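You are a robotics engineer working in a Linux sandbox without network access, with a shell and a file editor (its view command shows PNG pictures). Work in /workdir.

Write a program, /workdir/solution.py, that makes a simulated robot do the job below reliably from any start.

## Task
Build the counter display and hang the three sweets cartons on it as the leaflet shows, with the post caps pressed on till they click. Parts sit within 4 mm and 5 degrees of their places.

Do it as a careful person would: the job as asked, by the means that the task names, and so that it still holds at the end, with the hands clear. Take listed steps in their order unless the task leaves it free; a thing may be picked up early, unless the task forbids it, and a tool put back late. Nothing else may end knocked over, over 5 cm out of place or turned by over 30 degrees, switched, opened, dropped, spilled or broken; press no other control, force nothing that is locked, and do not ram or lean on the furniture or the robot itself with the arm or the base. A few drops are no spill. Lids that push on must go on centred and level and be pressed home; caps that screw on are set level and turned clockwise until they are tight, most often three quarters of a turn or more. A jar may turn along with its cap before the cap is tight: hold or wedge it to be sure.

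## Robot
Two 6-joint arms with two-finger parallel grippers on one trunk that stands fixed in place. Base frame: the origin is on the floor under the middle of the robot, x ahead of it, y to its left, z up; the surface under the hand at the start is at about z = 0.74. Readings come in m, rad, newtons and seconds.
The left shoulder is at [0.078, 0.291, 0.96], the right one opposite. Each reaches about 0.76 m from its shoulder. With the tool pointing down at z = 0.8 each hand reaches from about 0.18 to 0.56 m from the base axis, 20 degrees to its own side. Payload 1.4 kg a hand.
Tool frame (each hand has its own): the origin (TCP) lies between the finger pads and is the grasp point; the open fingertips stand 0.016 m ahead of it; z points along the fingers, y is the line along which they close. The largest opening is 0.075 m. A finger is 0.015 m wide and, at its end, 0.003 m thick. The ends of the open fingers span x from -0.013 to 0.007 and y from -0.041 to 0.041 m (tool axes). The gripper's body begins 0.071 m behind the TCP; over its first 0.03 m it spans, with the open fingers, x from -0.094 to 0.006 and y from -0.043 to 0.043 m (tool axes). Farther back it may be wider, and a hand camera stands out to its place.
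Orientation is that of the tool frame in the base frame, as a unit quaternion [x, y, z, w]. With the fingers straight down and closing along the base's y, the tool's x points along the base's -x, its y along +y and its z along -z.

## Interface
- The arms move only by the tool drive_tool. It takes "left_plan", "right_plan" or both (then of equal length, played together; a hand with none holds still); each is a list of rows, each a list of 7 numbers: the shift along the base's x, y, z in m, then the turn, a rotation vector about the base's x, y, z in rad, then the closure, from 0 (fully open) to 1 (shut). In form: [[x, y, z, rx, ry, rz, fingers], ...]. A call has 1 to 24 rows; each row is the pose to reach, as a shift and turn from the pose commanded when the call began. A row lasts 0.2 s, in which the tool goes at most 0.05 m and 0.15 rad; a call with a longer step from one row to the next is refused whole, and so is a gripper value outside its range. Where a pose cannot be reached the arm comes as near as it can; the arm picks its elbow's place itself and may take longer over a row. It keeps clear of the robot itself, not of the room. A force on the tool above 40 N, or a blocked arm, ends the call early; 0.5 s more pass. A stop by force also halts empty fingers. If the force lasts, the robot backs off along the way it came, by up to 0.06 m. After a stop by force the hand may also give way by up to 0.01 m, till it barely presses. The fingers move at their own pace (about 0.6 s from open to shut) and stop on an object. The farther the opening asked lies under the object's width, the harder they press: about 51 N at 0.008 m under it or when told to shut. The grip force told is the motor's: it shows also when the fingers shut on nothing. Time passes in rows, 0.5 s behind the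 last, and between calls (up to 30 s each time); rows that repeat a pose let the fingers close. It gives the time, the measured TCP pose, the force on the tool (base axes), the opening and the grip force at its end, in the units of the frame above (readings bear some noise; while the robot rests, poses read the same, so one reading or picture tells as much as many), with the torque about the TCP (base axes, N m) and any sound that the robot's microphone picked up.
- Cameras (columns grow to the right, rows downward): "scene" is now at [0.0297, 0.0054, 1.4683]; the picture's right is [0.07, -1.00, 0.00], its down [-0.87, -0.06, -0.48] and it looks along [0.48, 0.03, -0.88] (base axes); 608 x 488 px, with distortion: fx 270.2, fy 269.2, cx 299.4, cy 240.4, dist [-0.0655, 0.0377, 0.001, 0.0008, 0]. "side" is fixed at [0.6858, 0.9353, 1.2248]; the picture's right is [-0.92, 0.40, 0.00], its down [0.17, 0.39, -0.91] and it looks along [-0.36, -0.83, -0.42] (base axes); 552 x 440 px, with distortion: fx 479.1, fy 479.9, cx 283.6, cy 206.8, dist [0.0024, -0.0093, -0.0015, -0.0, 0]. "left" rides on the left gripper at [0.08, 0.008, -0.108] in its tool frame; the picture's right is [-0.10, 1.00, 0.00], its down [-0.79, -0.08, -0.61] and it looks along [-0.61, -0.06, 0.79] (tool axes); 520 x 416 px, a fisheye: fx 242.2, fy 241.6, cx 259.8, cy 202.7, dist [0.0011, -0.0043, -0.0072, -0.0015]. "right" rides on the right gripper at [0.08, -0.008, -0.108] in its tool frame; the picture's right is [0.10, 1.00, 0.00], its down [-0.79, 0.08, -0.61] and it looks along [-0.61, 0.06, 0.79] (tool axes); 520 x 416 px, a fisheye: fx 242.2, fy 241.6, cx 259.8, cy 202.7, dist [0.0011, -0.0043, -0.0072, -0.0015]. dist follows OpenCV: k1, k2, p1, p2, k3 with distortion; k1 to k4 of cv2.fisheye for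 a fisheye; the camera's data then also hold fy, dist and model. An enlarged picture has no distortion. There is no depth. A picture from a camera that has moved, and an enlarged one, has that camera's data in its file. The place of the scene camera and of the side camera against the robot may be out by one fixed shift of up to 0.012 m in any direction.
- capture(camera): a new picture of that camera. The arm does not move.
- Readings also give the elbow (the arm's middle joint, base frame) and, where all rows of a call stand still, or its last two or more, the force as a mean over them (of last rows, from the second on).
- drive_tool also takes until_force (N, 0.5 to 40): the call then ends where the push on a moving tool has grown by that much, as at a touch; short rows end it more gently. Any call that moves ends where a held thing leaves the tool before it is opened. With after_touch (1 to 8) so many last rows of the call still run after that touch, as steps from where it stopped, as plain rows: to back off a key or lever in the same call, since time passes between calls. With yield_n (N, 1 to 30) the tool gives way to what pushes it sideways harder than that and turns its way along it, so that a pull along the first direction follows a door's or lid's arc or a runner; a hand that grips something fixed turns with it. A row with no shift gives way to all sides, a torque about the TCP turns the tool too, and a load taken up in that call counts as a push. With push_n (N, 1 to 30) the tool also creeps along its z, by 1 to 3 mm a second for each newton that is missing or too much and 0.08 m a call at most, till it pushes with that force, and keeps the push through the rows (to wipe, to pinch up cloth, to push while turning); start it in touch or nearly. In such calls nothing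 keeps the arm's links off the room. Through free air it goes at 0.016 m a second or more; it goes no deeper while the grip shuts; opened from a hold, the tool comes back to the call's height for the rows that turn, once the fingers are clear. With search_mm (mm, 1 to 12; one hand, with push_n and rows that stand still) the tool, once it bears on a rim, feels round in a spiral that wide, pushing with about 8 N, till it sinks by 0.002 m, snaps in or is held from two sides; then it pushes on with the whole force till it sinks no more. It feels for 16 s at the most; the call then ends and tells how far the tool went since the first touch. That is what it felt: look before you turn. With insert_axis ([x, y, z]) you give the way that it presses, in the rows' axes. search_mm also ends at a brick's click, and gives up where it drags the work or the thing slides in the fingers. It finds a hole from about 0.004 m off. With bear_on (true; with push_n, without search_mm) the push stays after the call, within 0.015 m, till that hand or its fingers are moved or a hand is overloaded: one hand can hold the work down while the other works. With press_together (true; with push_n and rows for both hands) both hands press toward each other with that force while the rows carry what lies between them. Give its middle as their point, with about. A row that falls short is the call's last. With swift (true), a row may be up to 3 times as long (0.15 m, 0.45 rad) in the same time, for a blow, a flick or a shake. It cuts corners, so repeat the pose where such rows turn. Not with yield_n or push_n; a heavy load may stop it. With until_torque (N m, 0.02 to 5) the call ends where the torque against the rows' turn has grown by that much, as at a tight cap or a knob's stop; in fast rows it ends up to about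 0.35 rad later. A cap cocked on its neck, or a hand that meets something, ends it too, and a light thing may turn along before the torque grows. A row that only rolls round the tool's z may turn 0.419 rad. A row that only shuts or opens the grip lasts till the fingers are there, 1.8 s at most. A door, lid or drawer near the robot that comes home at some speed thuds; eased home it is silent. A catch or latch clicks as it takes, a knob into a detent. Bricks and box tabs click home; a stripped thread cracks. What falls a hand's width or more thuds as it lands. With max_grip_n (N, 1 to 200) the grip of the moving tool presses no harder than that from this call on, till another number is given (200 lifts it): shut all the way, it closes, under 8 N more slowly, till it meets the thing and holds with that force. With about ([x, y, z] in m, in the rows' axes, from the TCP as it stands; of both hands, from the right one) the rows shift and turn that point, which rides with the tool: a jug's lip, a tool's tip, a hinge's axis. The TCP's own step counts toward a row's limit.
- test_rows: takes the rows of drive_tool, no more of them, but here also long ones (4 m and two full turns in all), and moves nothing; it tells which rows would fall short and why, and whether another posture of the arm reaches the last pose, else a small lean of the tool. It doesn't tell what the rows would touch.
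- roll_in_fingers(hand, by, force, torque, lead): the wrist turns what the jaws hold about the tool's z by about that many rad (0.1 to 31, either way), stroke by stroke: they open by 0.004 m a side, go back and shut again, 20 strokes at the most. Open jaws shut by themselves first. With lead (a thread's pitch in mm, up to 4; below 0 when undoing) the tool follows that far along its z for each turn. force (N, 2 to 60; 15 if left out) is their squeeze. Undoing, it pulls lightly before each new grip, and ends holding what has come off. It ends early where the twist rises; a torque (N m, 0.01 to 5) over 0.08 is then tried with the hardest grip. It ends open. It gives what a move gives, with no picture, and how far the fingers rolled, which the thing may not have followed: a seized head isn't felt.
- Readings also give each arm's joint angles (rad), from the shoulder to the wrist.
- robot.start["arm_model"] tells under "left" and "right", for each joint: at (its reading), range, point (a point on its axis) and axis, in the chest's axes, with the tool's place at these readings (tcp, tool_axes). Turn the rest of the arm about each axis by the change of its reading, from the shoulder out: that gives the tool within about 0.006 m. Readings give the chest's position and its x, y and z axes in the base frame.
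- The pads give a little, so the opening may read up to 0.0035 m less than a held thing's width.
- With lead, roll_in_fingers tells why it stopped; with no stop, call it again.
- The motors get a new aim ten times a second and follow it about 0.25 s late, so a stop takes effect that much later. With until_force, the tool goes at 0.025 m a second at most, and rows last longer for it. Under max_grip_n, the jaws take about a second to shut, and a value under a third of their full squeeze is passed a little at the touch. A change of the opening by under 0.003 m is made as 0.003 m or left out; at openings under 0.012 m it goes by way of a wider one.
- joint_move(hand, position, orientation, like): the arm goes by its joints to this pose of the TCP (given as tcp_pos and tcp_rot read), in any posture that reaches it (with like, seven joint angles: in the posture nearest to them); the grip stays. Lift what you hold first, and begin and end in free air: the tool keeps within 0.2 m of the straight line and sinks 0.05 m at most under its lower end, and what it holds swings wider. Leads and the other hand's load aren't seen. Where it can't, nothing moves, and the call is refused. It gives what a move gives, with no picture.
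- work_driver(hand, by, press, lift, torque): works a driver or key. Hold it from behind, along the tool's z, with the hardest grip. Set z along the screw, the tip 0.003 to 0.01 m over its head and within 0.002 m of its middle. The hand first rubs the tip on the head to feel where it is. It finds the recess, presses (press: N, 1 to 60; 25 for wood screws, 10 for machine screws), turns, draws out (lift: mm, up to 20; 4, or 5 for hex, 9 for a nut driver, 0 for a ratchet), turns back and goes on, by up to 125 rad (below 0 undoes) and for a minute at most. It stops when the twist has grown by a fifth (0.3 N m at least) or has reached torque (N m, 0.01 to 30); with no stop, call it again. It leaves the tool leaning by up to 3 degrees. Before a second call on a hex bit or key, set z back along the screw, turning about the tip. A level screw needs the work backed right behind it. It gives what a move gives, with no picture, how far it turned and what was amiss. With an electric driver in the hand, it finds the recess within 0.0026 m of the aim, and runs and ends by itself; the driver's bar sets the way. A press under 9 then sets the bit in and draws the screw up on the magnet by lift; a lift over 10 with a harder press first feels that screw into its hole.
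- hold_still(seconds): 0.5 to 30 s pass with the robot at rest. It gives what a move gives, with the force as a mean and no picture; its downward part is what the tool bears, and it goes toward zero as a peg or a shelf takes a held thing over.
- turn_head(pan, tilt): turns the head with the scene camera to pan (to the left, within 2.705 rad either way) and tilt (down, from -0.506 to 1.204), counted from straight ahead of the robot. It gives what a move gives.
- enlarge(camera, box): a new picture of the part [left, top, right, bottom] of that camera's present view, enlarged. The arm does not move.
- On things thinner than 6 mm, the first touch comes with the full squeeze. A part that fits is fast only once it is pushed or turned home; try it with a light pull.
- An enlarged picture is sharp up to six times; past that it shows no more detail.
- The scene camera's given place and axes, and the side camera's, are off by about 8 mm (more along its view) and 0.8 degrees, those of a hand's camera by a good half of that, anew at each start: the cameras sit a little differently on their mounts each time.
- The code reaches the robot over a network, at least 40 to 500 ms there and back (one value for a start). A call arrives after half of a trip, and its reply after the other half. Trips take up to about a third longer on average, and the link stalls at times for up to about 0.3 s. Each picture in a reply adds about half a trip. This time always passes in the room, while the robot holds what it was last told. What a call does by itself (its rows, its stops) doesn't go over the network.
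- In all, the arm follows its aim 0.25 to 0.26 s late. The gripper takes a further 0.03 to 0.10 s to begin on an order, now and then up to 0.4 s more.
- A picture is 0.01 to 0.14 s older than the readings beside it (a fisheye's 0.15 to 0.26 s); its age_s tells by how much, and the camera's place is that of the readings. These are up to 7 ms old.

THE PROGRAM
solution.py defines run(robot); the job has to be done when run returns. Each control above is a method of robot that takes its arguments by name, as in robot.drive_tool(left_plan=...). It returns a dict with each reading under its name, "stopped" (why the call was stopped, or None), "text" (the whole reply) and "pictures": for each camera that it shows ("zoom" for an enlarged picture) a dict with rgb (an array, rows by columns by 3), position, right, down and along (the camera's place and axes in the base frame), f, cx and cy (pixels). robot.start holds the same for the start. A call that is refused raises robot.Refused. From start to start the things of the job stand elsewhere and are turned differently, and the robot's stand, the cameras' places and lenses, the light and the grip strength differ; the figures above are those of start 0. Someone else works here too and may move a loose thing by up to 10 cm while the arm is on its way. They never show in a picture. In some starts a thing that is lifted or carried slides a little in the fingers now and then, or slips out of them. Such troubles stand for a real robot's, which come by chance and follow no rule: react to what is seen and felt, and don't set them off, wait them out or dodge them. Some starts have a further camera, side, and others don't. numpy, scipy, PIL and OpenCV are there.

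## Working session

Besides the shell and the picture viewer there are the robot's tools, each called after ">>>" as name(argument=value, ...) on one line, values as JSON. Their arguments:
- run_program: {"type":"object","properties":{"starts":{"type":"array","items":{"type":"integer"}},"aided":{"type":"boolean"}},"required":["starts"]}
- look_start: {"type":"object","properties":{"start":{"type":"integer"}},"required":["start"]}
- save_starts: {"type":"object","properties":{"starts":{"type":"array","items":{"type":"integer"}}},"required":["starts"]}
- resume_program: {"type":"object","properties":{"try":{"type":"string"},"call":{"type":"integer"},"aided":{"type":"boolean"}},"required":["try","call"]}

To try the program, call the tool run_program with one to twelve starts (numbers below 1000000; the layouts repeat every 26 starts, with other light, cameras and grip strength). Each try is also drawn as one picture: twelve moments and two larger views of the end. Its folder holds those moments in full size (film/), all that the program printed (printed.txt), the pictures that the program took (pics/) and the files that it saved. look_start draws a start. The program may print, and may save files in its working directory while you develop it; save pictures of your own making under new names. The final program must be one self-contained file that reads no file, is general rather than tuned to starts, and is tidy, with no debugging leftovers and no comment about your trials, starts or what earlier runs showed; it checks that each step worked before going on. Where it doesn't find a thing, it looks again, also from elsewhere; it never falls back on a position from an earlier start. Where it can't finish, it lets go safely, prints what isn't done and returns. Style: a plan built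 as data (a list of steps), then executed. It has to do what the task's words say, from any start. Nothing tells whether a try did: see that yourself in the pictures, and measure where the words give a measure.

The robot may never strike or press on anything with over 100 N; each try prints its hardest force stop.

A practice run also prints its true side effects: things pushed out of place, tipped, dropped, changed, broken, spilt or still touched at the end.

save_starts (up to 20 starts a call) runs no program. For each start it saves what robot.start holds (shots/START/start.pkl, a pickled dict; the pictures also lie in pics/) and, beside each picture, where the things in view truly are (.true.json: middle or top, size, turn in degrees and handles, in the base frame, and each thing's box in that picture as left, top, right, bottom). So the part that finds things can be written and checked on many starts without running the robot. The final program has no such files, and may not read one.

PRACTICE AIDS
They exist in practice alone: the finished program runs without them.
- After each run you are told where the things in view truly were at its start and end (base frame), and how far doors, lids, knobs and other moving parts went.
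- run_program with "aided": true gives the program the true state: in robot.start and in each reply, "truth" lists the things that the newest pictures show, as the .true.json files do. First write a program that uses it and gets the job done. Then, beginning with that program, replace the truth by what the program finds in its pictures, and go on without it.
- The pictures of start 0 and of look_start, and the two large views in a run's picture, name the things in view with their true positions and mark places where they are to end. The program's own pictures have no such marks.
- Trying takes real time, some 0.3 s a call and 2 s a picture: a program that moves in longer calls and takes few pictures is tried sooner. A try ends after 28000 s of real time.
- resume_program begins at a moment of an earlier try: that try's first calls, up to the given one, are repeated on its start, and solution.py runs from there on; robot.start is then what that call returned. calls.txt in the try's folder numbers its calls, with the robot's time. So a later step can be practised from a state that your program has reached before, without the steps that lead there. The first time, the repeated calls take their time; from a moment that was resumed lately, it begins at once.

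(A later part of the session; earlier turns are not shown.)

```bash
cd /workdir; ls; ls src dev runs; wc -l src/*.py
```

```text
dev
layouts.py
mont.py
pics
runs
shots
solution.py
src
start0
dev:
006_start3.pkl
006_start9.pkl
__pycache__
bench0.py
bench1.py
cal.py
cams3.pkl
ex.py
k0.py
k1.py
kin.py
mdl.py
rb.py
show.py
t0.py
t1.py
t2.py
t3.py
t4.py
t5.py
t6.py
t7.py
t8.py
vis.py

runs:
003_start4
004_start4
005_start3
006_start3
006_start9
007_start3
008_start26
008_start27
008_start28
008_start29
008_start30
008_start31
008_start32
008_start33
008_start34

src:
a_geometry.py
b_shapes.py
c_planning.py
d_vision.py
e_robot.py
  133 src/a_geometry.py
  200 src/b_shapes.py
  426 src/c_planning.py
  223 src/d_vision.py
  202 src/e_robot.py
 1184 total
```

```bash
cd /workdir; cat src/a_geometry.py src/b_shapes.py
```

```text
"""Builds the counter display of the leaflet and hangs the three sweets cartons on it.

All planning is done in the kit frame: origin under the middle of the stand's foot, on the mat,
x away from the robot, z up. Parts are measured in mm and kept in m.
"""
import itertools
from dataclasses import dataclass, field, replace

import cv2
import numpy as np
from scipy.sparse.csgraph import dijkstra
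from scipy.spatial import ConvexHull
from scipy.spatial.transform import Rotation

# ---------------------------------------------------------------- geometry

X, Y, Z = np.eye(3)
MM = 0.001
DEG = np.pi / 180
HANDS = ("left", "right")
norm = np.linalg.norm


def unit(v):
    return np.asarray(v, float) / norm(v, axis=-1, keepdims=True)


def rot(axis, angle):
    """Turn about a unit axis; an array of angles gives an array of matrices."""
    K = np.array([[0, -axis[2], axis[1]], [axis[2], 0, -axis[0]], [-axis[1], axis[0], 0]], float)
    a = np.asarray(angle, float)[..., None, None]
    return np.eye(3) + np.sin(a) * K + (1 - np.cos(a)) * (K @ K)


def pose(p=(0, 0, 0), R=np.eye(3)):
    p = np.asarray(p, float)
    T = np.zeros(np.broadcast_shapes(p.shape[:-1], R.shape[:-2]) + (4, 4))
    T[..., :3, :3], T[..., :3, 3], T[..., 3, 3] = R, p, 1
    return T


def at(x=0, y=0, z=0, R=np.eye(3)):
    return pose(np.array([x, y, z]) * MM, R)


def turn(axis, degrees):
    return pose(R=rot(axis, np.asarray(degrees) * DEG))


def inv(T):
    R = np.swapaxes(T[..., :3, :3], -1, -2)
    return pose(-(R @ T[..., :3, 3:])[..., 0], R)


def apply(T, P):
    P = np.asarray(P, float)
    shift = T[..., :3, 3] if P.ndim == 1 else T[..., None, :3, 3]
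    return P @ np.swapaxes(T[..., :3, :3], -1, -2) + shift


def twist(d):
    return pose(d[..., :3], Rotation.from_rotvec(d[..., 3:]).as_matrix())


def untwist(T):
    return np.concatenate([T[..., :3, 3], Rotation.from_matrix(T[..., :3, :3]).as_rotvec()], -1)


def step_between(A, B):
    """Shift and turn from pose A to pose B, in the outer frame's axes."""
    return untwist(pose(B[..., :3, 3] - A[..., :3, 3], B[..., :3, :3] @ np.swapaxes(A[..., :3, :3], -1, -2)))


def straight(A, B, shift=0.02, angle=0.12):
    """Poses on the straight way from A to B, with B but without A."""
    d = step_between(A, B)
    n = int(max(norm(d[:3]) / shift, norm(d[3:]) / angle)) + 1
    D = twist(d * np.arange(1, n + 1)[:, None] / n)
    return pose(A[:3, 3] + D[:, :3, 3], D[:, :3, :3] @ A[:3, :3])


# ---------------------------------------------------------------- arms

DOWN = np.diag([-1.0, 1, -1])
JOINT_LOW = np.array([-2.583, -1.5359, 0.035, -1.5359, 0.035, -2.0595])
JOINT_HIGH = np.array([3.019, 2.0595, 3.054, 1.5359, 3.1067, 2.0595])
UPPER, FOREARM, WRIST = 0.264, np.array([0.245, 0, 0.06]), 0.074
FORE_ANGLE = np.arctan2(FOREARM[2], FOREARM[0])
WRIST_TO_TCP = np.array([0.044, 0, 0.1663])
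PARKED = np.array([-1.1, -0.05, 1.55, 1.35, np.pi / 2, 0])


def links(side, q):
    """Frames of the six links in the shoulder's frame; the last is the tool's. side: 1 left, -1 right."""
    q = np.moveaxis(q, -1, 0)
    steps = (pose(R=rot(Z, -side * q[0])),
             pose([0.02, 0, 0], rot(Y, q[1])),
             pose([0, 0, UPPER], rot(Y, q[2] - np.pi / 2)),
             pose(FOREARM, rot(Y, q[3] - np.pi / 2)),
             pose([0, 0, -WRIST], rot(X, side * (q[4] - np.pi / 2))),
             pose(R=rot(Z, side * q[5]) @ DOWN) @ pose(WRIST_TO_TCP))
    return list(itertools.accumulate(steps, np.matmul))


def joints_for(side, T):
    """Joint angles for tool poses in the shoulder's frame. Out of reach, the elbow is left straight."""
    R = T[..., :3, :3]
    W = T[..., :3, 3] - R @ WRIST_TO_TCP
    azimuth = np.arctan2(W[..., 1], W[..., 0])
    R = rot(Z, -azimuth) @ R
    pitch, yaw = np.arctan2(R[..., 0, 2], -R[..., 2, 2]), np.arcsin(np.clip(R[..., 1, 2], -1, 1))
    out = np.hypot(W[..., 0], W[..., 1]) - 0.02 - WRIST * np.sin(pitch)
    up = W[..., 2] + WRIST * np.cos(pitch)
    far = np.hypot(out, up)
    shoulder = np.arctan2(out, up) - np.arccos(np.clip((UPPER**2 + far**2 - FOREARM @ FOREARM) / (2 * UPPER * far), -1, 1))
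    lean = FORE_ANGLE - np.arctan2(up - UPPER * np.cos(shoulder), out - UPPER * np.sin(shoulder))
    M = rot(X, -yaw) @ rot(Y, pitch) @ R @ DOWN
    return np.stack([-side * azimuth, shoulder, lean - shoulder + np.pi / 2, np.pi / 2 - pitch - lean,
                     np.pi / 2 + side * yaw, side * np.arctan2(M[..., 1, 0], M[..., 0, 0])], -1)


def gravity_load(side, q):
    """Torque of the arm's own weight about each joint."""
    F = links(side, q)
    masses = ((1, 1.2, [0, 0, 0.13]), (2, 1.0, [0.12, 0, 0.05]), (3, 0.45, [0.01, 0, -0.06]),
              (4, 0.4, [0, 0, -0.035]), (5, 0.6, [-0.04, 0, -0.085]))
    axes = (-side * Z, F[1][:3, 1], F[2][:3, 1], F[3][:3, 1], side * F[4][:3, 0], side * F[4][:3, 2])
    load = np.zeros(6)
    for link, mass, centre in masses:
        for j in range(link + 1):
            r = apply(F[link], centre) - F[min(j, 4)][:3, 3]
            load[j] += 9.81 * mass * (r[0] * axes[j][1] - r[1] * axes[j][0])
    return load
from a_geometry import *  # DEV


# ---------------------------------------------------------------- shapes

FACES, GROUP = 12, 16
FAR = 0.04


class Shape:
    """Edges to look for, convex solids that hide and obstruct, and surface points that must stay clear."""

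    def __init__(self, *pieces, spacing=10, pad=0):
        self.edges = np.array([e for edges, _ in pieces for e in edges], float).reshape(-1, 2, 3) * MM
        hulls = [ConvexHull(np.array(v, float) * MM) for _, solids in pieces for v in solids]
        self.planes = np.array([self._planes(h) for h in hulls]).reshape(-1, FACES, 4)
        self.corners = np.vstack([h.points for h in hulls] or [self.edges.reshape(-1, 3)])
        self.hulls = [h.points for h in hulls]
        self.centre = (self.corners.min(0) + self.corners.max(0)) / 2
        self.radius = norm(self.corners - self.centre, axis=1).max()
        self.pad = pad * MM
        if hulls:
            self.points = np.array(self._groups(np.vstack([self._skin(h, spacing * MM) for h in hulls])))
            self.middles = self.points.mean(1)
            self.spreads = norm(self.points - self.middles[:, None], axis=2).max(1)

    @staticmethod
    def _planes(hull):
        bounds = np.vstack([np.c_[np.eye(3), -hull.max_bound], np.c_[-np.eye(3), hull.min_bound]])
        planes = np.unique(hull.equations.round(6) + 0.0, axis=0)
        extra = [b for b in bounds if (planes[:, :3] @ b[:3]).max() < 0.999]
        return np.resize(np.vstack([planes, *extra]), (FACES, 4))

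    @staticmethod
    def _skin(hull, spacing):
        found = []
        for a, b, c in hull.points[hull.simplices]:
            for u in np.linspace(0, 1, int(max(norm(b - a), norm(c - a)) / spacing * 2) + 2):
                found.append(np.linspace(a + u * (b - a), a + u * (c - a), int(u * norm(c - b) / spacing * 2) + 2))
        found = np.vstack(found)
        depth = np.sort(found @ Shape._planes(hull)[:, :3].T + Shape._planes(hull)[:, 3], axis=1)
        found = found[np.argsort(-(depth > -1e-6).sum(1), kind="stable")]
        return np.vstack([hull.points, found[np.unique((found / spacing).round(), axis=0, return_index=True)[1]]])

    @staticmethod
    def _groups(points):
        if len(points) <= GROUP:
            return [np.resize(points, (GROUP, 3))]
        points = points[np.argsort(points[:, np.ptp(points, axis=0).argmax()])]
        half = GROUP * max(1, round(len(points) / GROUP / 2))
        return Shape._groups(points[:half]) + Shape._groups(points[half:])


def loop(P):
    return [(P[i - 1], P[i]) for i in range(len(P))]


def prism(A, B):
    return loop(A) + loop(B) + list(zip(A, B)), [list(A) + list(B)]


def rect(x, y, z):
    return [(x[0], y[0], z), (x[1], y[0], z), (x[1], y[1], z), (x[0], y[1], z)]


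def box(x, y, z):
    return prism(rect(x, y, z[0]), rect(x, y, z[1]))


def plate(x, outline):
    return prism(*[[(face, y, z) for y, z in outline] for face in x])


def span(half, middle=0):
    return middle - half, middle + half


def lines(piece):
    return piece[0], []


def solid(piece):
    return [], piece[1]


def planes_of(bodies):
    """The solids of (shape, pose) pairs as planes in the outer frame."""
    return np.concatenate([np.zeros((0, FACES, 4))] + [shape.planes @ inv(T) for shape, T in bodies])


def gap(shape, T, planes):
    """For each of the poses T, how far the shape stays from the solids; at most FAR."""
    out = np.full(len(T), FAR)
    if not len(planes) or not len(T):
        return out
    flat = np.swapaxes(planes, 0, 1).reshape(-1, 4).T

    def distances(P):
        return (P @ flat[:3] + flat[3]).reshape(len(P), FACES, -1).max(1)

    i, s = np.nonzero(distances(apply(T, shape.centre)) < FAR + shape.radius + shape.pad)
    local = np.swapaxes(planes[s] @ T[i], 1, 2)
    k, g = np.nonzero((shape.middles @ local[:, :3] + local[:, 3:]).max(2) < FAR / 2 + shape.spreads + shape.pad)
    np.minimum.at(out, i[k], (shape.points[g] @ local[k, :3] + local[k, 3:]).max(2).min(1) - shape.pad)
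    return out


# ---------------------------------------------------------------- the robot's shape

OPEN = 0.075


def finger(s, z, x, thick, **kw):
    return Shape(solid(prism(*[rect((x[i], 7), (0, s * thick[i]), z[i]) for i in (0, 1)])), **kw)


FINGERS = {s: [finger(s, (16, -15), (-5, -34), (3, 10), spacing=3.5),
               finger(s, (-15, -62), (-34, -100), (10, 29), spacing=9, pad=0.5)] for s in (1, -1)}
PALM = Shape(solid(box((-94, 7), span(43), (-85, -62))), solid(box((-90, -12), span(31), (-190, -85))),
             solid(box((-15, 75), span(14), (-131, -117))), solid(box((71, 105), span(23), (-140, -104))), spacing=12, pad=3)
LIMBS = [Shape(solid(box(*size)), spacing=28, pad=8) for size in (
    (span(45, 10), span(48), (-110, 40)), (span(42), span(46), (-40, 305)),
    ((-10, 250), span(38), (18, 98)), ((-35, 100), span(38), (-108, 38)))]


def hand_bodies(T, width):
    """The hand's shapes with their poses, for tool poses T and openings."""
    shift = np.asarray(width)[..., None] * Y / 2
    return [(PALM, T)] + [(shape, T @ pose(s * shift)) for s in (1, -1) for shape in FINGERS[s]]


TRUNK = Shape(solid(box((-80, 138), span(455), (795, 848))), solid(box((-65, 15), span(40), (848, 1400))),
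              solid(box((-70, 70), span(70), (1400, 1520))))


# ---------------------------------------------------------------- the kit

TABLE_Z, MAT_Z = -9, 749
POST_X, POST_Y, POST_TOP = 25, 120, 260
NOTCHES = (70, 0, -70)
HOLDERS = ((95, -230), (95, -320))
RACK_Y, RACKS = 315, {"sign": -120, "plain": -30, "notched": 60}
RAIL_Y, RAIL_TOP = (-220, -290, -360), 50
MAT_X, MAT_Y = (-210, 150), span(450)

BOARD = Shape(box(MAT_X, MAT_Y, (TABLE_Z + 0.5, 0)),
              *[box(span(21.5, x), span(23.5, y), (0, 30)) for x, y in HOLDERS],
              *[box((x + s * 4, x + s * 11.7), span(70, RACK_Y), (0, 17.5)) for x in RACKS.values() for s in (-1, 1)],
              box(span(3), span(95, RAIL_Y[1]), (0, RAIL_TOP)),
              box(span(64.7), span(149.8), (2.3, 9.8)),
              *[box(span(13.8, POST_X), span(15.8, s * POST_Y), (9.8, 45)) for s in (-1, 1)], spacing=1000)
ROOM = Shape(solid(box((-250, 600), (-600, 1500), (-60, TABLE_Z))),
             solid(prism(rect((165, 420), (40, 520), TABLE_Z), rect((260, 420), (40, 520), 270))),
             solid(box((170, 500), (480, 1200), (TABLE_Z, 150))), solid(box((-40, 170), (540, 1200), (TABLE_Z, 10))),
             solid(box((480, 600), span(1500), (-100, 1500))), spacing=2000)


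def slots():
    return [(loop([(x, -2.5, z - 5.5), (x, 2.5, z - 5.5), (x, 2.5, z + 5.5), (x, -2.5, z + 5.5)]), [])
            for x in (-10.1, 10.1) for z in 45 + 20 * np.arange(9)]


def notched_board():
    top = [(-114, 85)]
    for y in sorted(NOTCHES):
        top += [(y - 12.5, 85), (y - 10.5, 81), (y - 10.5, 77), (y + 10.5, 77), (y + 10.5, 81), (y + 12.5, 85)]
    top.append((114, 85))
    teeth = [solid(plate(span(3), t)) for t in ([(-114, 77)] + top[:4], top[4:10], top[10:16], top[16:] + [(114, 77)])]
    return Shape(lines(plate(span(3), [(-114, 0)] + top + [(114, 0)])), solid(box(span(3), span(114), (0, 77))), *teeth)


def carton():
    tab = [(-26, 65), (-26, 89), (-19, 96), (19, 96), (26, 89), (26, 65)]
    hole = [(-12, 71), (-12, 80), (0, 88), (12, 80), (12, 71)]
    frame = ([(-26, 65), (-26, 71), (26, 71), (26, 65)], [(-26, 88), (-26, 89), (-19, 96), (19, 96), (26, 89), (26, 88)],
             *[[(s * 26, 71), (s * 26, 88), (0, 88), (s * 12, 80)][:2] + [(s * 12, 88), (s * 12, 71)] for s in (1, -1)])
    return Shape(box(span(17), span(26), (0, 50)), prism(rect(span(17), span(26), 50), rect(span(1.5), span(26), 65.5)),
                 lines(plate(span(1.5), tab)), lines(plate(span(1.5), hole)), *[solid(plate(span(1.5), f)) for f in frame])


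def hook():
    def rod(a, b):
        ring = [2 * np.array([0, np.cos(t), np.sin(t)]) for t in np.arange(4) * np.pi / 2]
        return solid(prism([a + r for r in ring], [b + r for r in ring]))

    root, knee, tip = np.array([[-6, 0, -30.5], [-50, 0, -30.5], [-58, 0, -25]])
    return Shape(box((-6, -3.2), span(10), (-40, 4)), box((-3.2, 7), span(10), (0, 4)), box((4, 7), span(10), (-18, 0)),
                 rod(root, knee), rod(knee, tip), spacing=5)


SHAPES = {
    "post": Shape(box((-10, -3.4), span(12), (0, 250)), box((3.4, 10), span(12), (0, 250)),
                  solid(box(span(4), span(5), (0, 250))), *slots()),
    "plain": Shape(box(span(3), span(114), (0, 70))),
    "notched": notched_board(),
    "sign": Shape(box(span(3), span(114), (0, 50))),
    "hook": hook(),
    "cap": Shape(box(span(12.5), span(14.5), (0, 15)), spacing=6),
    "carton": carton(),
}
```

```bash
cd /workdir; cat src/c_planning.py
```

```text
from b_shapes import *  # DEV


# ---------------------------------------------------------------- grasps

@dataclass
class Grasps:
    """Ways to hold a part, as parallel arrays."""
    tool: np.ndarray    # the tool's pose in the part's frame
    width: np.ndarray
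    force: np.ndarray
    cost: np.ndarray
    hand: np.ndarray    # index into HANDS

    def __getitem__(self, i):
        return Grasps(*(a[i] for a in vars(self).values()))

    def __len__(self):
        return len(self.cost)

    def plus(self, cost):
        """Those that have a finite further cost, with that added."""
        return replace(self, cost=self.cost + cost)[np.isfinite(self.cost + cost)]


def pinches(point, axis, width, force, cost=0.0, depth=8, step=15, tilt=0):
    """Grasps that close along axis with the pads' middle at point, from all sides and either way round."""
    first = np.roll(axis, 1)
    frames = [rot(axis, a * DEG) @ np.array([np.cross(s * axis, first), s * axis, first]).T
              for a in range(0, 360, step) for s in (1, -1)]
    return [(at(*point) @ turn(Y, tilt) @ pose(R=R) @ at(-1, 0, -depth), width * MM, force, cost) for R in frames]


def panel_pinches(height):
    rows = [p for y in (0, 30, -30, 60, -60) for p in pinches((0, y, height - 14), X, 6, 50, abs(y) / 100)]
    if height < 75:
        for y, tilt in itertools.product((0, 30, -30), (0, 7, -7, 14, -14)):
            width = height * np.cos(tilt * DEG) + 6 * abs(np.sin(tilt * DEG))
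            rows += [p for p in pinches((0, y, height / 2), Z, width, 25, abs(y) / 60 + abs(tilt) / 20, depth=2, tilt=tilt)
                     if abs(p[0][1, 2]) < 0.55]
    else:
        for y, lean, half in itertools.product((35, -35), range(-90, 91, 10), (0, 180)):
            R = rot(Z, half * DEG) @ rot(Y, -lean * DEG) @ DOWN
            edge = ((-3 if half else 3, y, 77.8), (-7, 0, -13)) if lean > 0 else ((0, y, 77.8), (5 if lean else -1, 0, -16))
            rows.append((at(*edge[0], R=R) @ at(*edge[1]), 49 * MM, 50, abs(lean - 80) / 60))
    return rows


PINCHES = {
    "post": lambda: [p for z in range(25, 230, 20) for axis, width in ((Y, 24), (X, 20))
                     for p in pinches((0, 0, z), axis, width, 50, abs(z - 125) / 100, depth=5)],
    "plain": lambda: panel_pinches(70),
    "notched": lambda: panel_pinches(85),
    "sign": lambda: panel_pinches(50),
    "hook": lambda: [p for x in (-22, -29, -36) for p in pinches((x, 0, -30.5), Y, 4, 50, -(x + 22) / 30, depth=7, step=5)],
    "cap": lambda: [p for z in (7.5, 9.5) for axis, width in ((Y, 29), (X, 25))
                    for p in pinches((0, 0, z), axis, width, 30, depth=10, step=10)],
    "carton": lambda: [p for z in (22, 38) for x in (0, 8, -8) for p in pinches((x, 0, z), Y, 52, 12, abs(x) / 30, depth=6, step=10)]
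    + [p for p in pinches((0, 0, 36), X, 34, 12, 0.5, depth=6, step=10)]
    + [p for p in pinches((0, 0, 90), X, 3, 15, 1.0, depth=8) if p[0][2, 2] < -0.7],
}


def hand_gap(T, width, planes):
    return np.min([gap(shape, poses, planes) for shape, poses in hand_bodies(T, width)], axis=0)


def all_grasps(kind):
    tool, width, force, cost = (np.array(a * 2) for a in zip(*PINCHES[kind]()))
    grasps = Grasps(tool, width, force, cost, np.arange(len(cost)) // (len(cost) // 2))
    return grasps[hand_gap(tool, width + 4 * MM, SHAPES[kind].planes) > 0.5 * MM]


def opening(width):
    return np.clip(width + 0.013, 0.016, OPEN)


# ---------------------------------------------------------------- parts and their seats

@dataclass
class Seat:
    """A place where a part stays by itself, with the way out of it as shifts (mm) from there."""
    name: str
    pose: np.ndarray
    way: tuple
    cost: float = 0.0

    def poses(self):
        return [self.pose] + [at(*shift) @ self.pose for shift in self.way]


@dataclass(eq=False)
class Part:
    name: str
    kind: str
    pose: np.ndarray
    seat: Seat = None
    colour: str = None

    @property
    def shape(self):
        return SHAPES[self.kind]


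def up(*heights):
    return tuple((0, 0, z) for z in heights)


HOOK_WAY = ((0, 0, 26), (-12, 0, 32))
SEAT_LIST = [
    *[Seat(f"holder {i}", at(x, y, 0), up(48)) for i, (x, y) in enumerate(HOLDERS)],
    *[Seat(f"rack {kind}", at(x, RACK_Y, 0), up(35)) for kind, x in RACKS.items()],
    *[Seat(f"rail {i}", at(0, y, RAIL_TOP), HOOK_WAY) for i, y in enumerate(RAIL_Y)],
    *[Seat(f"socket {i}", at(POST_X, s * POST_Y, 10), up(52)) for i, s in enumerate((1, -1))],
    *[Seat(f"grooves {kind}", at(POST_X, 0, z), up(POST_TOP + 14 - z)) for kind, z in (("plain", 45), ("notched", 115), ("sign", 200))],
    *[Seat(f"notch {i}", at(POST_X, y, 192), HOOK_WAY) for i, y in enumerate(NOTCHES)],
    *[Seat(f"top {i}", at(POST_X, s * POST_Y, 251), up(24)) for i, s in enumerate((1, -1))],
    *[Seat(f"peg {i}", at(POST_X - 37, y, 76), ((0, 0, 7), (-12, 0, 7), (-22, 0, 12), (-42, 0, 12))) for i, y in enumerate(NOTCHES)],
]
SEATS = {seat.name: seat for seat in SEAT_LIST}


def resting(T, cost=0.0):
    return Seat("table", T, up(35), cost)


def half_turn(axis, z=0):
    return at(z=z) @ turn(axis, 180) @ at(z=-z)


SAME = {kind: [np.eye(4), half_turn(Z)] for kind in SHAPES}
SAME["hook"] = [np.eye(4)]
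SAME["post"] += [half_turn(X, 125), half_turn(Y, 125)]
SET_DOWN = {"cap": [at(), at(z=12.5) @ turn(Y, 90) @ at(z=-7.5), at(z=14.5) @ turn(X, 90) @ at(z=-7.5)],
            "carton": [at(), at(z=17) @ turn(Y, 90) @ at(z=-40)]}
FIXTURES = {"post": ("holder", "socket"), "hook": ("rail", "notch"), "plain": ("rack plain",),
            "notched": ("rack notched",), "sign": ("rack sign",)}


def variants(kind, seat):
    """The seat for each way round that the part may sit in it. A panel may be let go a little above its end."""
    drops = (0, 14, 24) if seat.name.startswith("grooves") else (0,)
    return [Seat(seat.name, at(z=d) @ seat.pose @ same, tuple(np.array(seat.way) - d * Z), seat.cost + d / 20)
            for d in drops for same in SAME[kind]]


# ---------------------------------------------------------------- what an arm can do

class Arm:
    """An arm's true kinematics in the kit frame, as far as the pictures have shown them."""

    def __init__(self, name, kit):
        self.name, self.side = name, 1 if name == "left" else -1
        self.shoulder = pose([0.06, 0.3 * self.side, 0.96])
        self.base = inv(kit) @ self.shoulder
        self.offset = np.zeros(6)

    def solve(self, T):
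        return joints_for(self.side, inv(self.base) @ T)

    def frames(self, q):
        return [self.base @ F for F in links(self.side, q)]

    def slack(self, q):
        """How far joint angles stay from their limits and from the straight elbow."""
        read = q - self.offset
        room = np.minimum(read - JOINT_LOW, JOINT_HIGH - read)
        room[..., 2] = np.minimum((np.minimum(q, read)[..., 2] - FORE_ANGLE - 0.1) / 2, 2.6 - read[..., 2])
        return room.min(-1)

    def bodies(self, q, width):
        F = self.frames(q)
        return list(zip(LIMBS, F)) + hand_bodies(F[-1], width)

    def gap(self, q, width, planes, load=None):
        """Clearance at each posture q; load: a held shape and its pose in the tool's frame."""
        bodies = self.bodies(q, width)[1:]
        if load:
            bodies.append((load[0], bodies[3][1] @ load[1]))
        with_shoulder = np.concatenate([planes, planes_of([(LIMBS[0], self.base)])])
        return np.min([gap(shape, T, with_shoulder if k > 1 else planes) for k, (shape, T) in enumerate(bodies)], axis=0)


# ---------------------------------------------------------------- choosing grasps

@dataclass
class Leg:
    """What to do with a held part: put it into a seat, or hold it out in the air for the other hand's grasp."""
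    cost: float
    grasp: Grasps
    seat: Seat
    taker: Grasps = None
    final: bool = False


class World:
    """The arms, the parts and the furniture."""

    def __init__(self, kit):
        self.arms = [Arm(name, kit) for name in HANDS]
        self.fixed = [(BOARD, np.eye(4)), (ROOM, np.eye(4)), (TRUNK, inv(kit))]
        self.parts = []
        self.kit = kit
        self.grasps = {kind: all_grasps(kind) for kind in SHAPES}

    def bodies(self, without=()):
        return self.fixed + [(p.shape, p.pose) for p in self.parts if p not in without]

    def loose(self):
        return [p for p in self.parts if p.seat is None or p.seat.name == "table"]

    def planes(self, hand, without=()):
        """What this hand has to keep clear of, with the other arm parked."""
        return planes_of(self.bodies(without) + self.arms[1 - hand].bodies(PARKED, OPEN))

    def reach(self, part, seat, grasps, without=()):
        """The cost of each grasp at a seat (inf if it cannot be had), and the shift by which the open hand backs off."""
        cost, back = np.full(len(grasps), np.inf), np.zeros((len(grasps), 3))
        stops = seat.poses()
        way = np.concatenate([seat.pose[None]] + [straight(a, b, 0.03) for a, b in zip(stops, stops[1:])])
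        others = planes_of((p.shape, p.pose) for p in self.loose() if p is not part and p not in without)
        if gap(part.shape, way[-1:], others).min() < 0:
            return cost, back
        for hand, arm in enumerate(self.arms):
            i = np.flatnonzero(grasps.hand == hand)
            q = arm.solve(way @ grasps.tool[i, None])
            slack = np.where(np.abs(np.diff(q, axis=1)).max((1, 2)) < 0.7, arm.slack(q).min(1), -1)
            i, q, slack = (a[slack > LEAST_SLACK] for a in (i, q, slack))
            if not len(i):
                continue
            planes = self.planes(hand, (part, *without))
            clear = arm.gap(q[:, 0], opening(grasps.width[i]), planes)
            i, q, slack, clear = (a[clear > 0] for a in (i, q, slack, clear))
            if not len(i):
                continue
            further = arm.gap(q.reshape(-1, 6), np.repeat(grasps.width[i], len(way)), planes).reshape(len(i), -1)
            clear = np.minimum(clear, further.min(1))
            i, slack, clear = (a[clear > 0] for a in (i, slack, clear))
            ease, back[i] = self.back_off(arm, part.shape, seat.pose, grasps[i], planes)
            cost[i] = ease + 0.05 / slack + 3 * MM / (clear + 1.5 * MM)
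        return cost, back

    @staticmethod
    def back_off(arm, shape, place, grasps, planes):
        """The best straight way for the open hand away from a part: its cost, and the shift in the tool's frame."""
        cost, back = np.full(len(grasps), np.inf), np.zeros((len(grasps), 3))
        own = planes_of([(shape, place)])
        for k, shift in enumerate(BACK_SHIFTS):
            i = np.flatnonzero(cost > 0.5 + 0.1 * k)
            if not len(i):
                break
            q = arm.solve(place @ grasps.tool[i, None] @ pose(np.array([0, 0.25, 0.5, 1])[:, None] * shift))
            slack = np.where(np.abs(np.diff(q, axis=1)).max((1, 2)) < 0.7, arm.slack(q).min(1), -1)
            i, q = i[slack > LEAST_SLACK], q[slack > LEAST_SLACK, 1:]
            if not len(i):
                continue
            clear = arm.gap(q.reshape(-1, 6), np.repeat(opening(grasps.width[i]), 3), np.concatenate([planes, own])).reshape(-1, 3)
            new = np.where((clear.min(1) > 0) & (clear[:, 2] > 4 * MM), 0.1 * k + 4 * MM / np.maximum(clear[:, 2], MM), np.inf)
            i, new = i[new < cost[i]], new[new < cost[i]]
            cost[i], back[i] = new, shift
        return cost, back

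    def at_seats(self, part, seats, grasps, without):
        """For each grasp the cost at the best of the seats, and that seat's index."""
        costs = np.array([self.reach(part, seat, grasps, without)[0] + seat.cost for seat in seats])
        return costs.min(0), costs.argmin(0)

    def pickups(self, part, without=()):
        grasps = self.grasps[part.kind]
        return grasps.plus(self.reach(part, replace(part.seat, pose=part.pose), grasps, without)[0])

    def route(self, part, starts, goal, without=()):
        """The first leg of the cheapest way to bring a part, held with one of the starts, into the goal seat."""
        if not len(starts):
            return None
        seats = variants(part.kind, goal)
        cost, which = self.at_seats(part, seats, starts, without)
        i = (starts.cost + cost).argmin()
        best = Leg(starts.cost[i] + cost[i], starts[i], seats[which[i]], final=True)
        if best.cost > starts.cost.min() + REGRASP + 1:
            grasps = self.grasps[part.kind]
            ends = grasps.plus(self.at_seats(part, seats, grasps, without)[0])
            best = min([best, *self.regrasps(part, starts, ends, without, goal)], key=lambda leg: leg.cost)
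            if len(ends) and not np.isfinite(best.cost):
                best = min([best, *self.regrasps(part, starts, self.detours(part, ends, without, goal), without, goal)],
                           key=lambda leg: leg.cost)
        return best if np.isfinite(best.cost) else None

    def regrasps(self, part, starts, ends, without, goal):
        """Legs after which the part can be had with one of the ends."""
        if not len(ends):
            return []
        starts, ends = starts[np.argsort(starts.cost)[:60]], ends[np.argsort(ends.cost)[:80]]
        legs = self.set_downs(part, starts, ends, without, self.spare_seats(part, goal))
        if not legs or part.kind not in SET_DOWN:
            legs += self.handovers(part, starts, ends, without)
        return legs

    def detours(self, part, ends, without, goal):
        """Grasps from which one more regrasp leads to one of the ends."""
        grasps, seats = self.grasps[part.kind], self.spare_seats(part, goal)
        hope = self.hopes(np.array([s.pose for s in seats]).reshape(-1, 4, 4), ends).min(1)
        seats = [seats[i] for i in np.argsort(hope)[:40]]
        seats = [replace(s, cost=s.cost + (ends.cost + self.reach(part, s, ends, without)[0]).min()) for s in seats]
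        seats = [s for s in seats if np.isfinite(s.cost)][:12]
        cost = self.at_seats(part, seats, grasps, without)[0] if seats else np.full(len(grasps), np.inf)
        for end in (ends[i] for i in np.argsort(ends.cost)[:6]):
            apart = (grasps.hand != end.hand) & self.apart(end, grasps)
            cost = np.minimum(cost, np.where(apart, end.cost + 3, np.inf))
        return grasps.plus(cost + REGRASP)

    def spare_seats(self, part, goal=None):
        """Free places where the part can be put down for a while."""
        if part.kind in FIXTURES:
            taken = [p.seat.name for p in self.parts if p.seat and p is not part]
            built = any(p.seat and p.seat.name == "grooves notched" for p in self.parts)
            return [v for s in SEAT_LIST if s.name.startswith(FIXTURES[part.kind]) and s.name not in taken
                    and (built or not s.name.startswith("notch")) for v in variants(part.kind, s)[:2]]
        rng, n = np.random.default_rng(1), 2500
        faces = np.array(SET_DOWN[part.kind])
        face = rng.integers(len(faces), size=n) * (rng.random(n) < 0.6)
        spots = rng.uniform([MAT_X[0] + 40, MAT_Y[0] + 30, 0], [MAT_X[1] - 40, MAT_Y[1] - 30, 0], (n, 3)) * MM
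        T = pose(spots, rot(Z, rng.uniform(0, 2 * np.pi, n))) @ faces[face]
        planes = planes_of(self.bodies([part]))
        beside = planes[(planes @ np.array([0, 0, -0.02, 1])).max(1) > 0.021]
        free = gap(part.shape, T, beside) > 0.018
        return [resting(t, 0.5 * (f > 0)) for t, f in zip(T[free], face[free])]

    def hopes(self, places, grasps):
        """A quick lower bound of the cost of each grasp at each of the part's poses."""
        cost = np.full((len(places), len(grasps)), np.inf)
        for hand, arm in enumerate(self.arms):
            T = places[:, None] @ grasps.tool[grasps.hand == hand]
            slack = arm.slack(arm.solve(T))
            above = (T[..., 2, :3] @ PALM.corners.T).min(-1) + T[..., 2, 3] > 0.005
            cost[:, grasps.hand == hand] = np.where(above & (slack > 2 * LEAST_SLACK), 0.1 / np.maximum(slack, 0.01), np.inf)
        return cost + grasps.cost

    def set_downs(self, part, starts, ends, without, seats):
        places = np.array([s.pose for s in seats]).reshape(-1, 4, 4)
        hope = self.hopes(places, starts).min(1) + self.hopes(places, ends).min(1) + [s.cost for s in seats]
        legs = []
        for k in np.argsort(hope)[:min(np.isfinite(hope).sum(), 80)]:
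            before = starts.cost + self.reach(part, seats[k], starts, without)[0]
            if np.isfinite(before.min()):
                after = (ends.cost + self.reach(part, seats[k], ends, without)[0]).min()
                if np.isfinite(after):
                    legs.append(Leg(before.min() + after + seats[k].cost + REGRASP, starts[before.argmin()], seats[k]))
            if len(legs) == 8:
                break
        return legs

    @staticmethod
    def apart(one, others):
        """Which of the other grasps leave the two hands clear of each other."""
        planes = planes_of(hand_bodies(one.tool, opening(one.width)))
        return hand_gap(others.tool, opening(others.width), planes) > 0.008

    def handovers(self, part, starts, ends, without):
        rng, n = np.random.default_rng(2), 1500
        middles = apply(inv(self.kit), rng.uniform([0.25, -0.15, 0.93], [0.42, 0.2, 1.12], (n, 3)))
        places = pose(middles, Rotation.random(n, rng).as_matrix()) @ pose(-part.shape.centre)
        places = places[gap(part.shape, places, planes_of(self.bodies([part, *without]))) >= 0.03]
        give, take = self.hopes(places, starts), self.hopes(places, ends)
        options = []
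        for a in range(len(starts)):
            b = np.flatnonzero(ends.hand != starts.hand[a])
            b = b[self.apart(starts[a], ends[b])]
            if len(b):
                hope = give[:, a] + take[:, b].min(1)
                options += [(hope[p], p, a, b[take[p, b].argmin()]) for p in np.argsort(hope)[:max(3, 40 // len(starts))]]
        legs = []
        for hope, p, a, b in sorted(o for o in options if np.isfinite(o[0]))[:40]:
            cost = hope + sum(self.meeting(part, places[p], *pair, without)[0] for pair in ((starts[a], ends[b]), (ends[b], starts[a])))
            if np.isfinite(cost):
                legs.append(Leg(cost + REGRASP, starts[a], Seat("air", places[p], ()), ends[b]))
            if len(legs) == 4:
                break
        return legs

    def meeting(self, part, place, mine, other, without=()):
        """Cost and back-off shift for one hand of a handover while the other holds the part at place."""
        arm, second = self.arms[mine.hand], self.arms[other.hand]
        planes = planes_of(self.bodies([part, *without]) + second.bodies(second.solve(place @ other.tool), opening(other.width)))
        clear = arm.gap(arm.solve(place @ mine.tool)[None], opening(mine.width), planes)[0]
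        cost, back = self.back_off(arm, part.shape, place, mine[None], planes)
        return cost[0] + (0.008 / clear if clear > 0.006 else np.inf), back[0]

    def path(self, hand, q0, q1, width, planes, load=None):
        """Postures from q0 to q1 between which the arm can move straight; None if there are none."""
        arm, rng = self.arms[hand], np.random.default_rng(3)
        ends = np.array([q0, q1])
        end_gaps, end_slack = arm.gap(ends, width, planes, load), arm.slack(ends).min()

        def free(q):
            allowed = (end_gaps - 0.002 + 0.06 * norm((q[:, None] - ends) * LEVER, axis=2)).min(1)
            return arm.gap(q, width, planes, load) >= np.minimum(allowed, 0.018)

        for count in (0, 150, 500, 1500):
            nodes = q0 + rng.random((count, 1)) * (q1 - q0) + rng.normal(size=(count, 6)) * rng.uniform(0.05, 0.7, (count, 1))
            nodes[::3] += rng.choice([-1, 1], (len(nodes[::3]), 1)) * 0.5 * (q1 - q0) * rng.random((len(nodes[::3]), 1))
            nodes = nodes[arm.slack(nodes) > min(end_slack, 0.1)]
            nodes = np.vstack([ends, nodes[free(nodes)]])
            length = norm((nodes[:, None] - nodes) * LEVER, axis=2) + 0.08
            checked = set()
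            for _ in range(20 + count // 4):
                before = dijkstra(length, indices=0, return_predecessors=True)[1]
                if before[1] < 0:
                    break
                chain = [1]
                while chain[0]:
                    chain.insert(0, before[chain[0]])
                for a, b in zip(chain, chain[1:]):
                    if (a, b) not in checked and not free(np.linspace(nodes[a], nodes[b], int(length[a, b] / 0.012))).all():
                        length[a, b] = length[b, a] = 0
                        break
                    checked.add((a, b))
                else:
                    return nodes[chain]
        return None


REGRASP = 3.0
LEVER = np.array([0.5, 0.5, 0.4, 0.3, 0.25, 0.15])
LEAST_SLACK = 0.03
BACK_SHIFTS = [rot(Y, a * DEG) @ (-Z * d * MM) for a, d in ((0, 45), (35, 45), (-35, 45), (0, 75), (70, 45), (0, 30), (-70, 45))]
```

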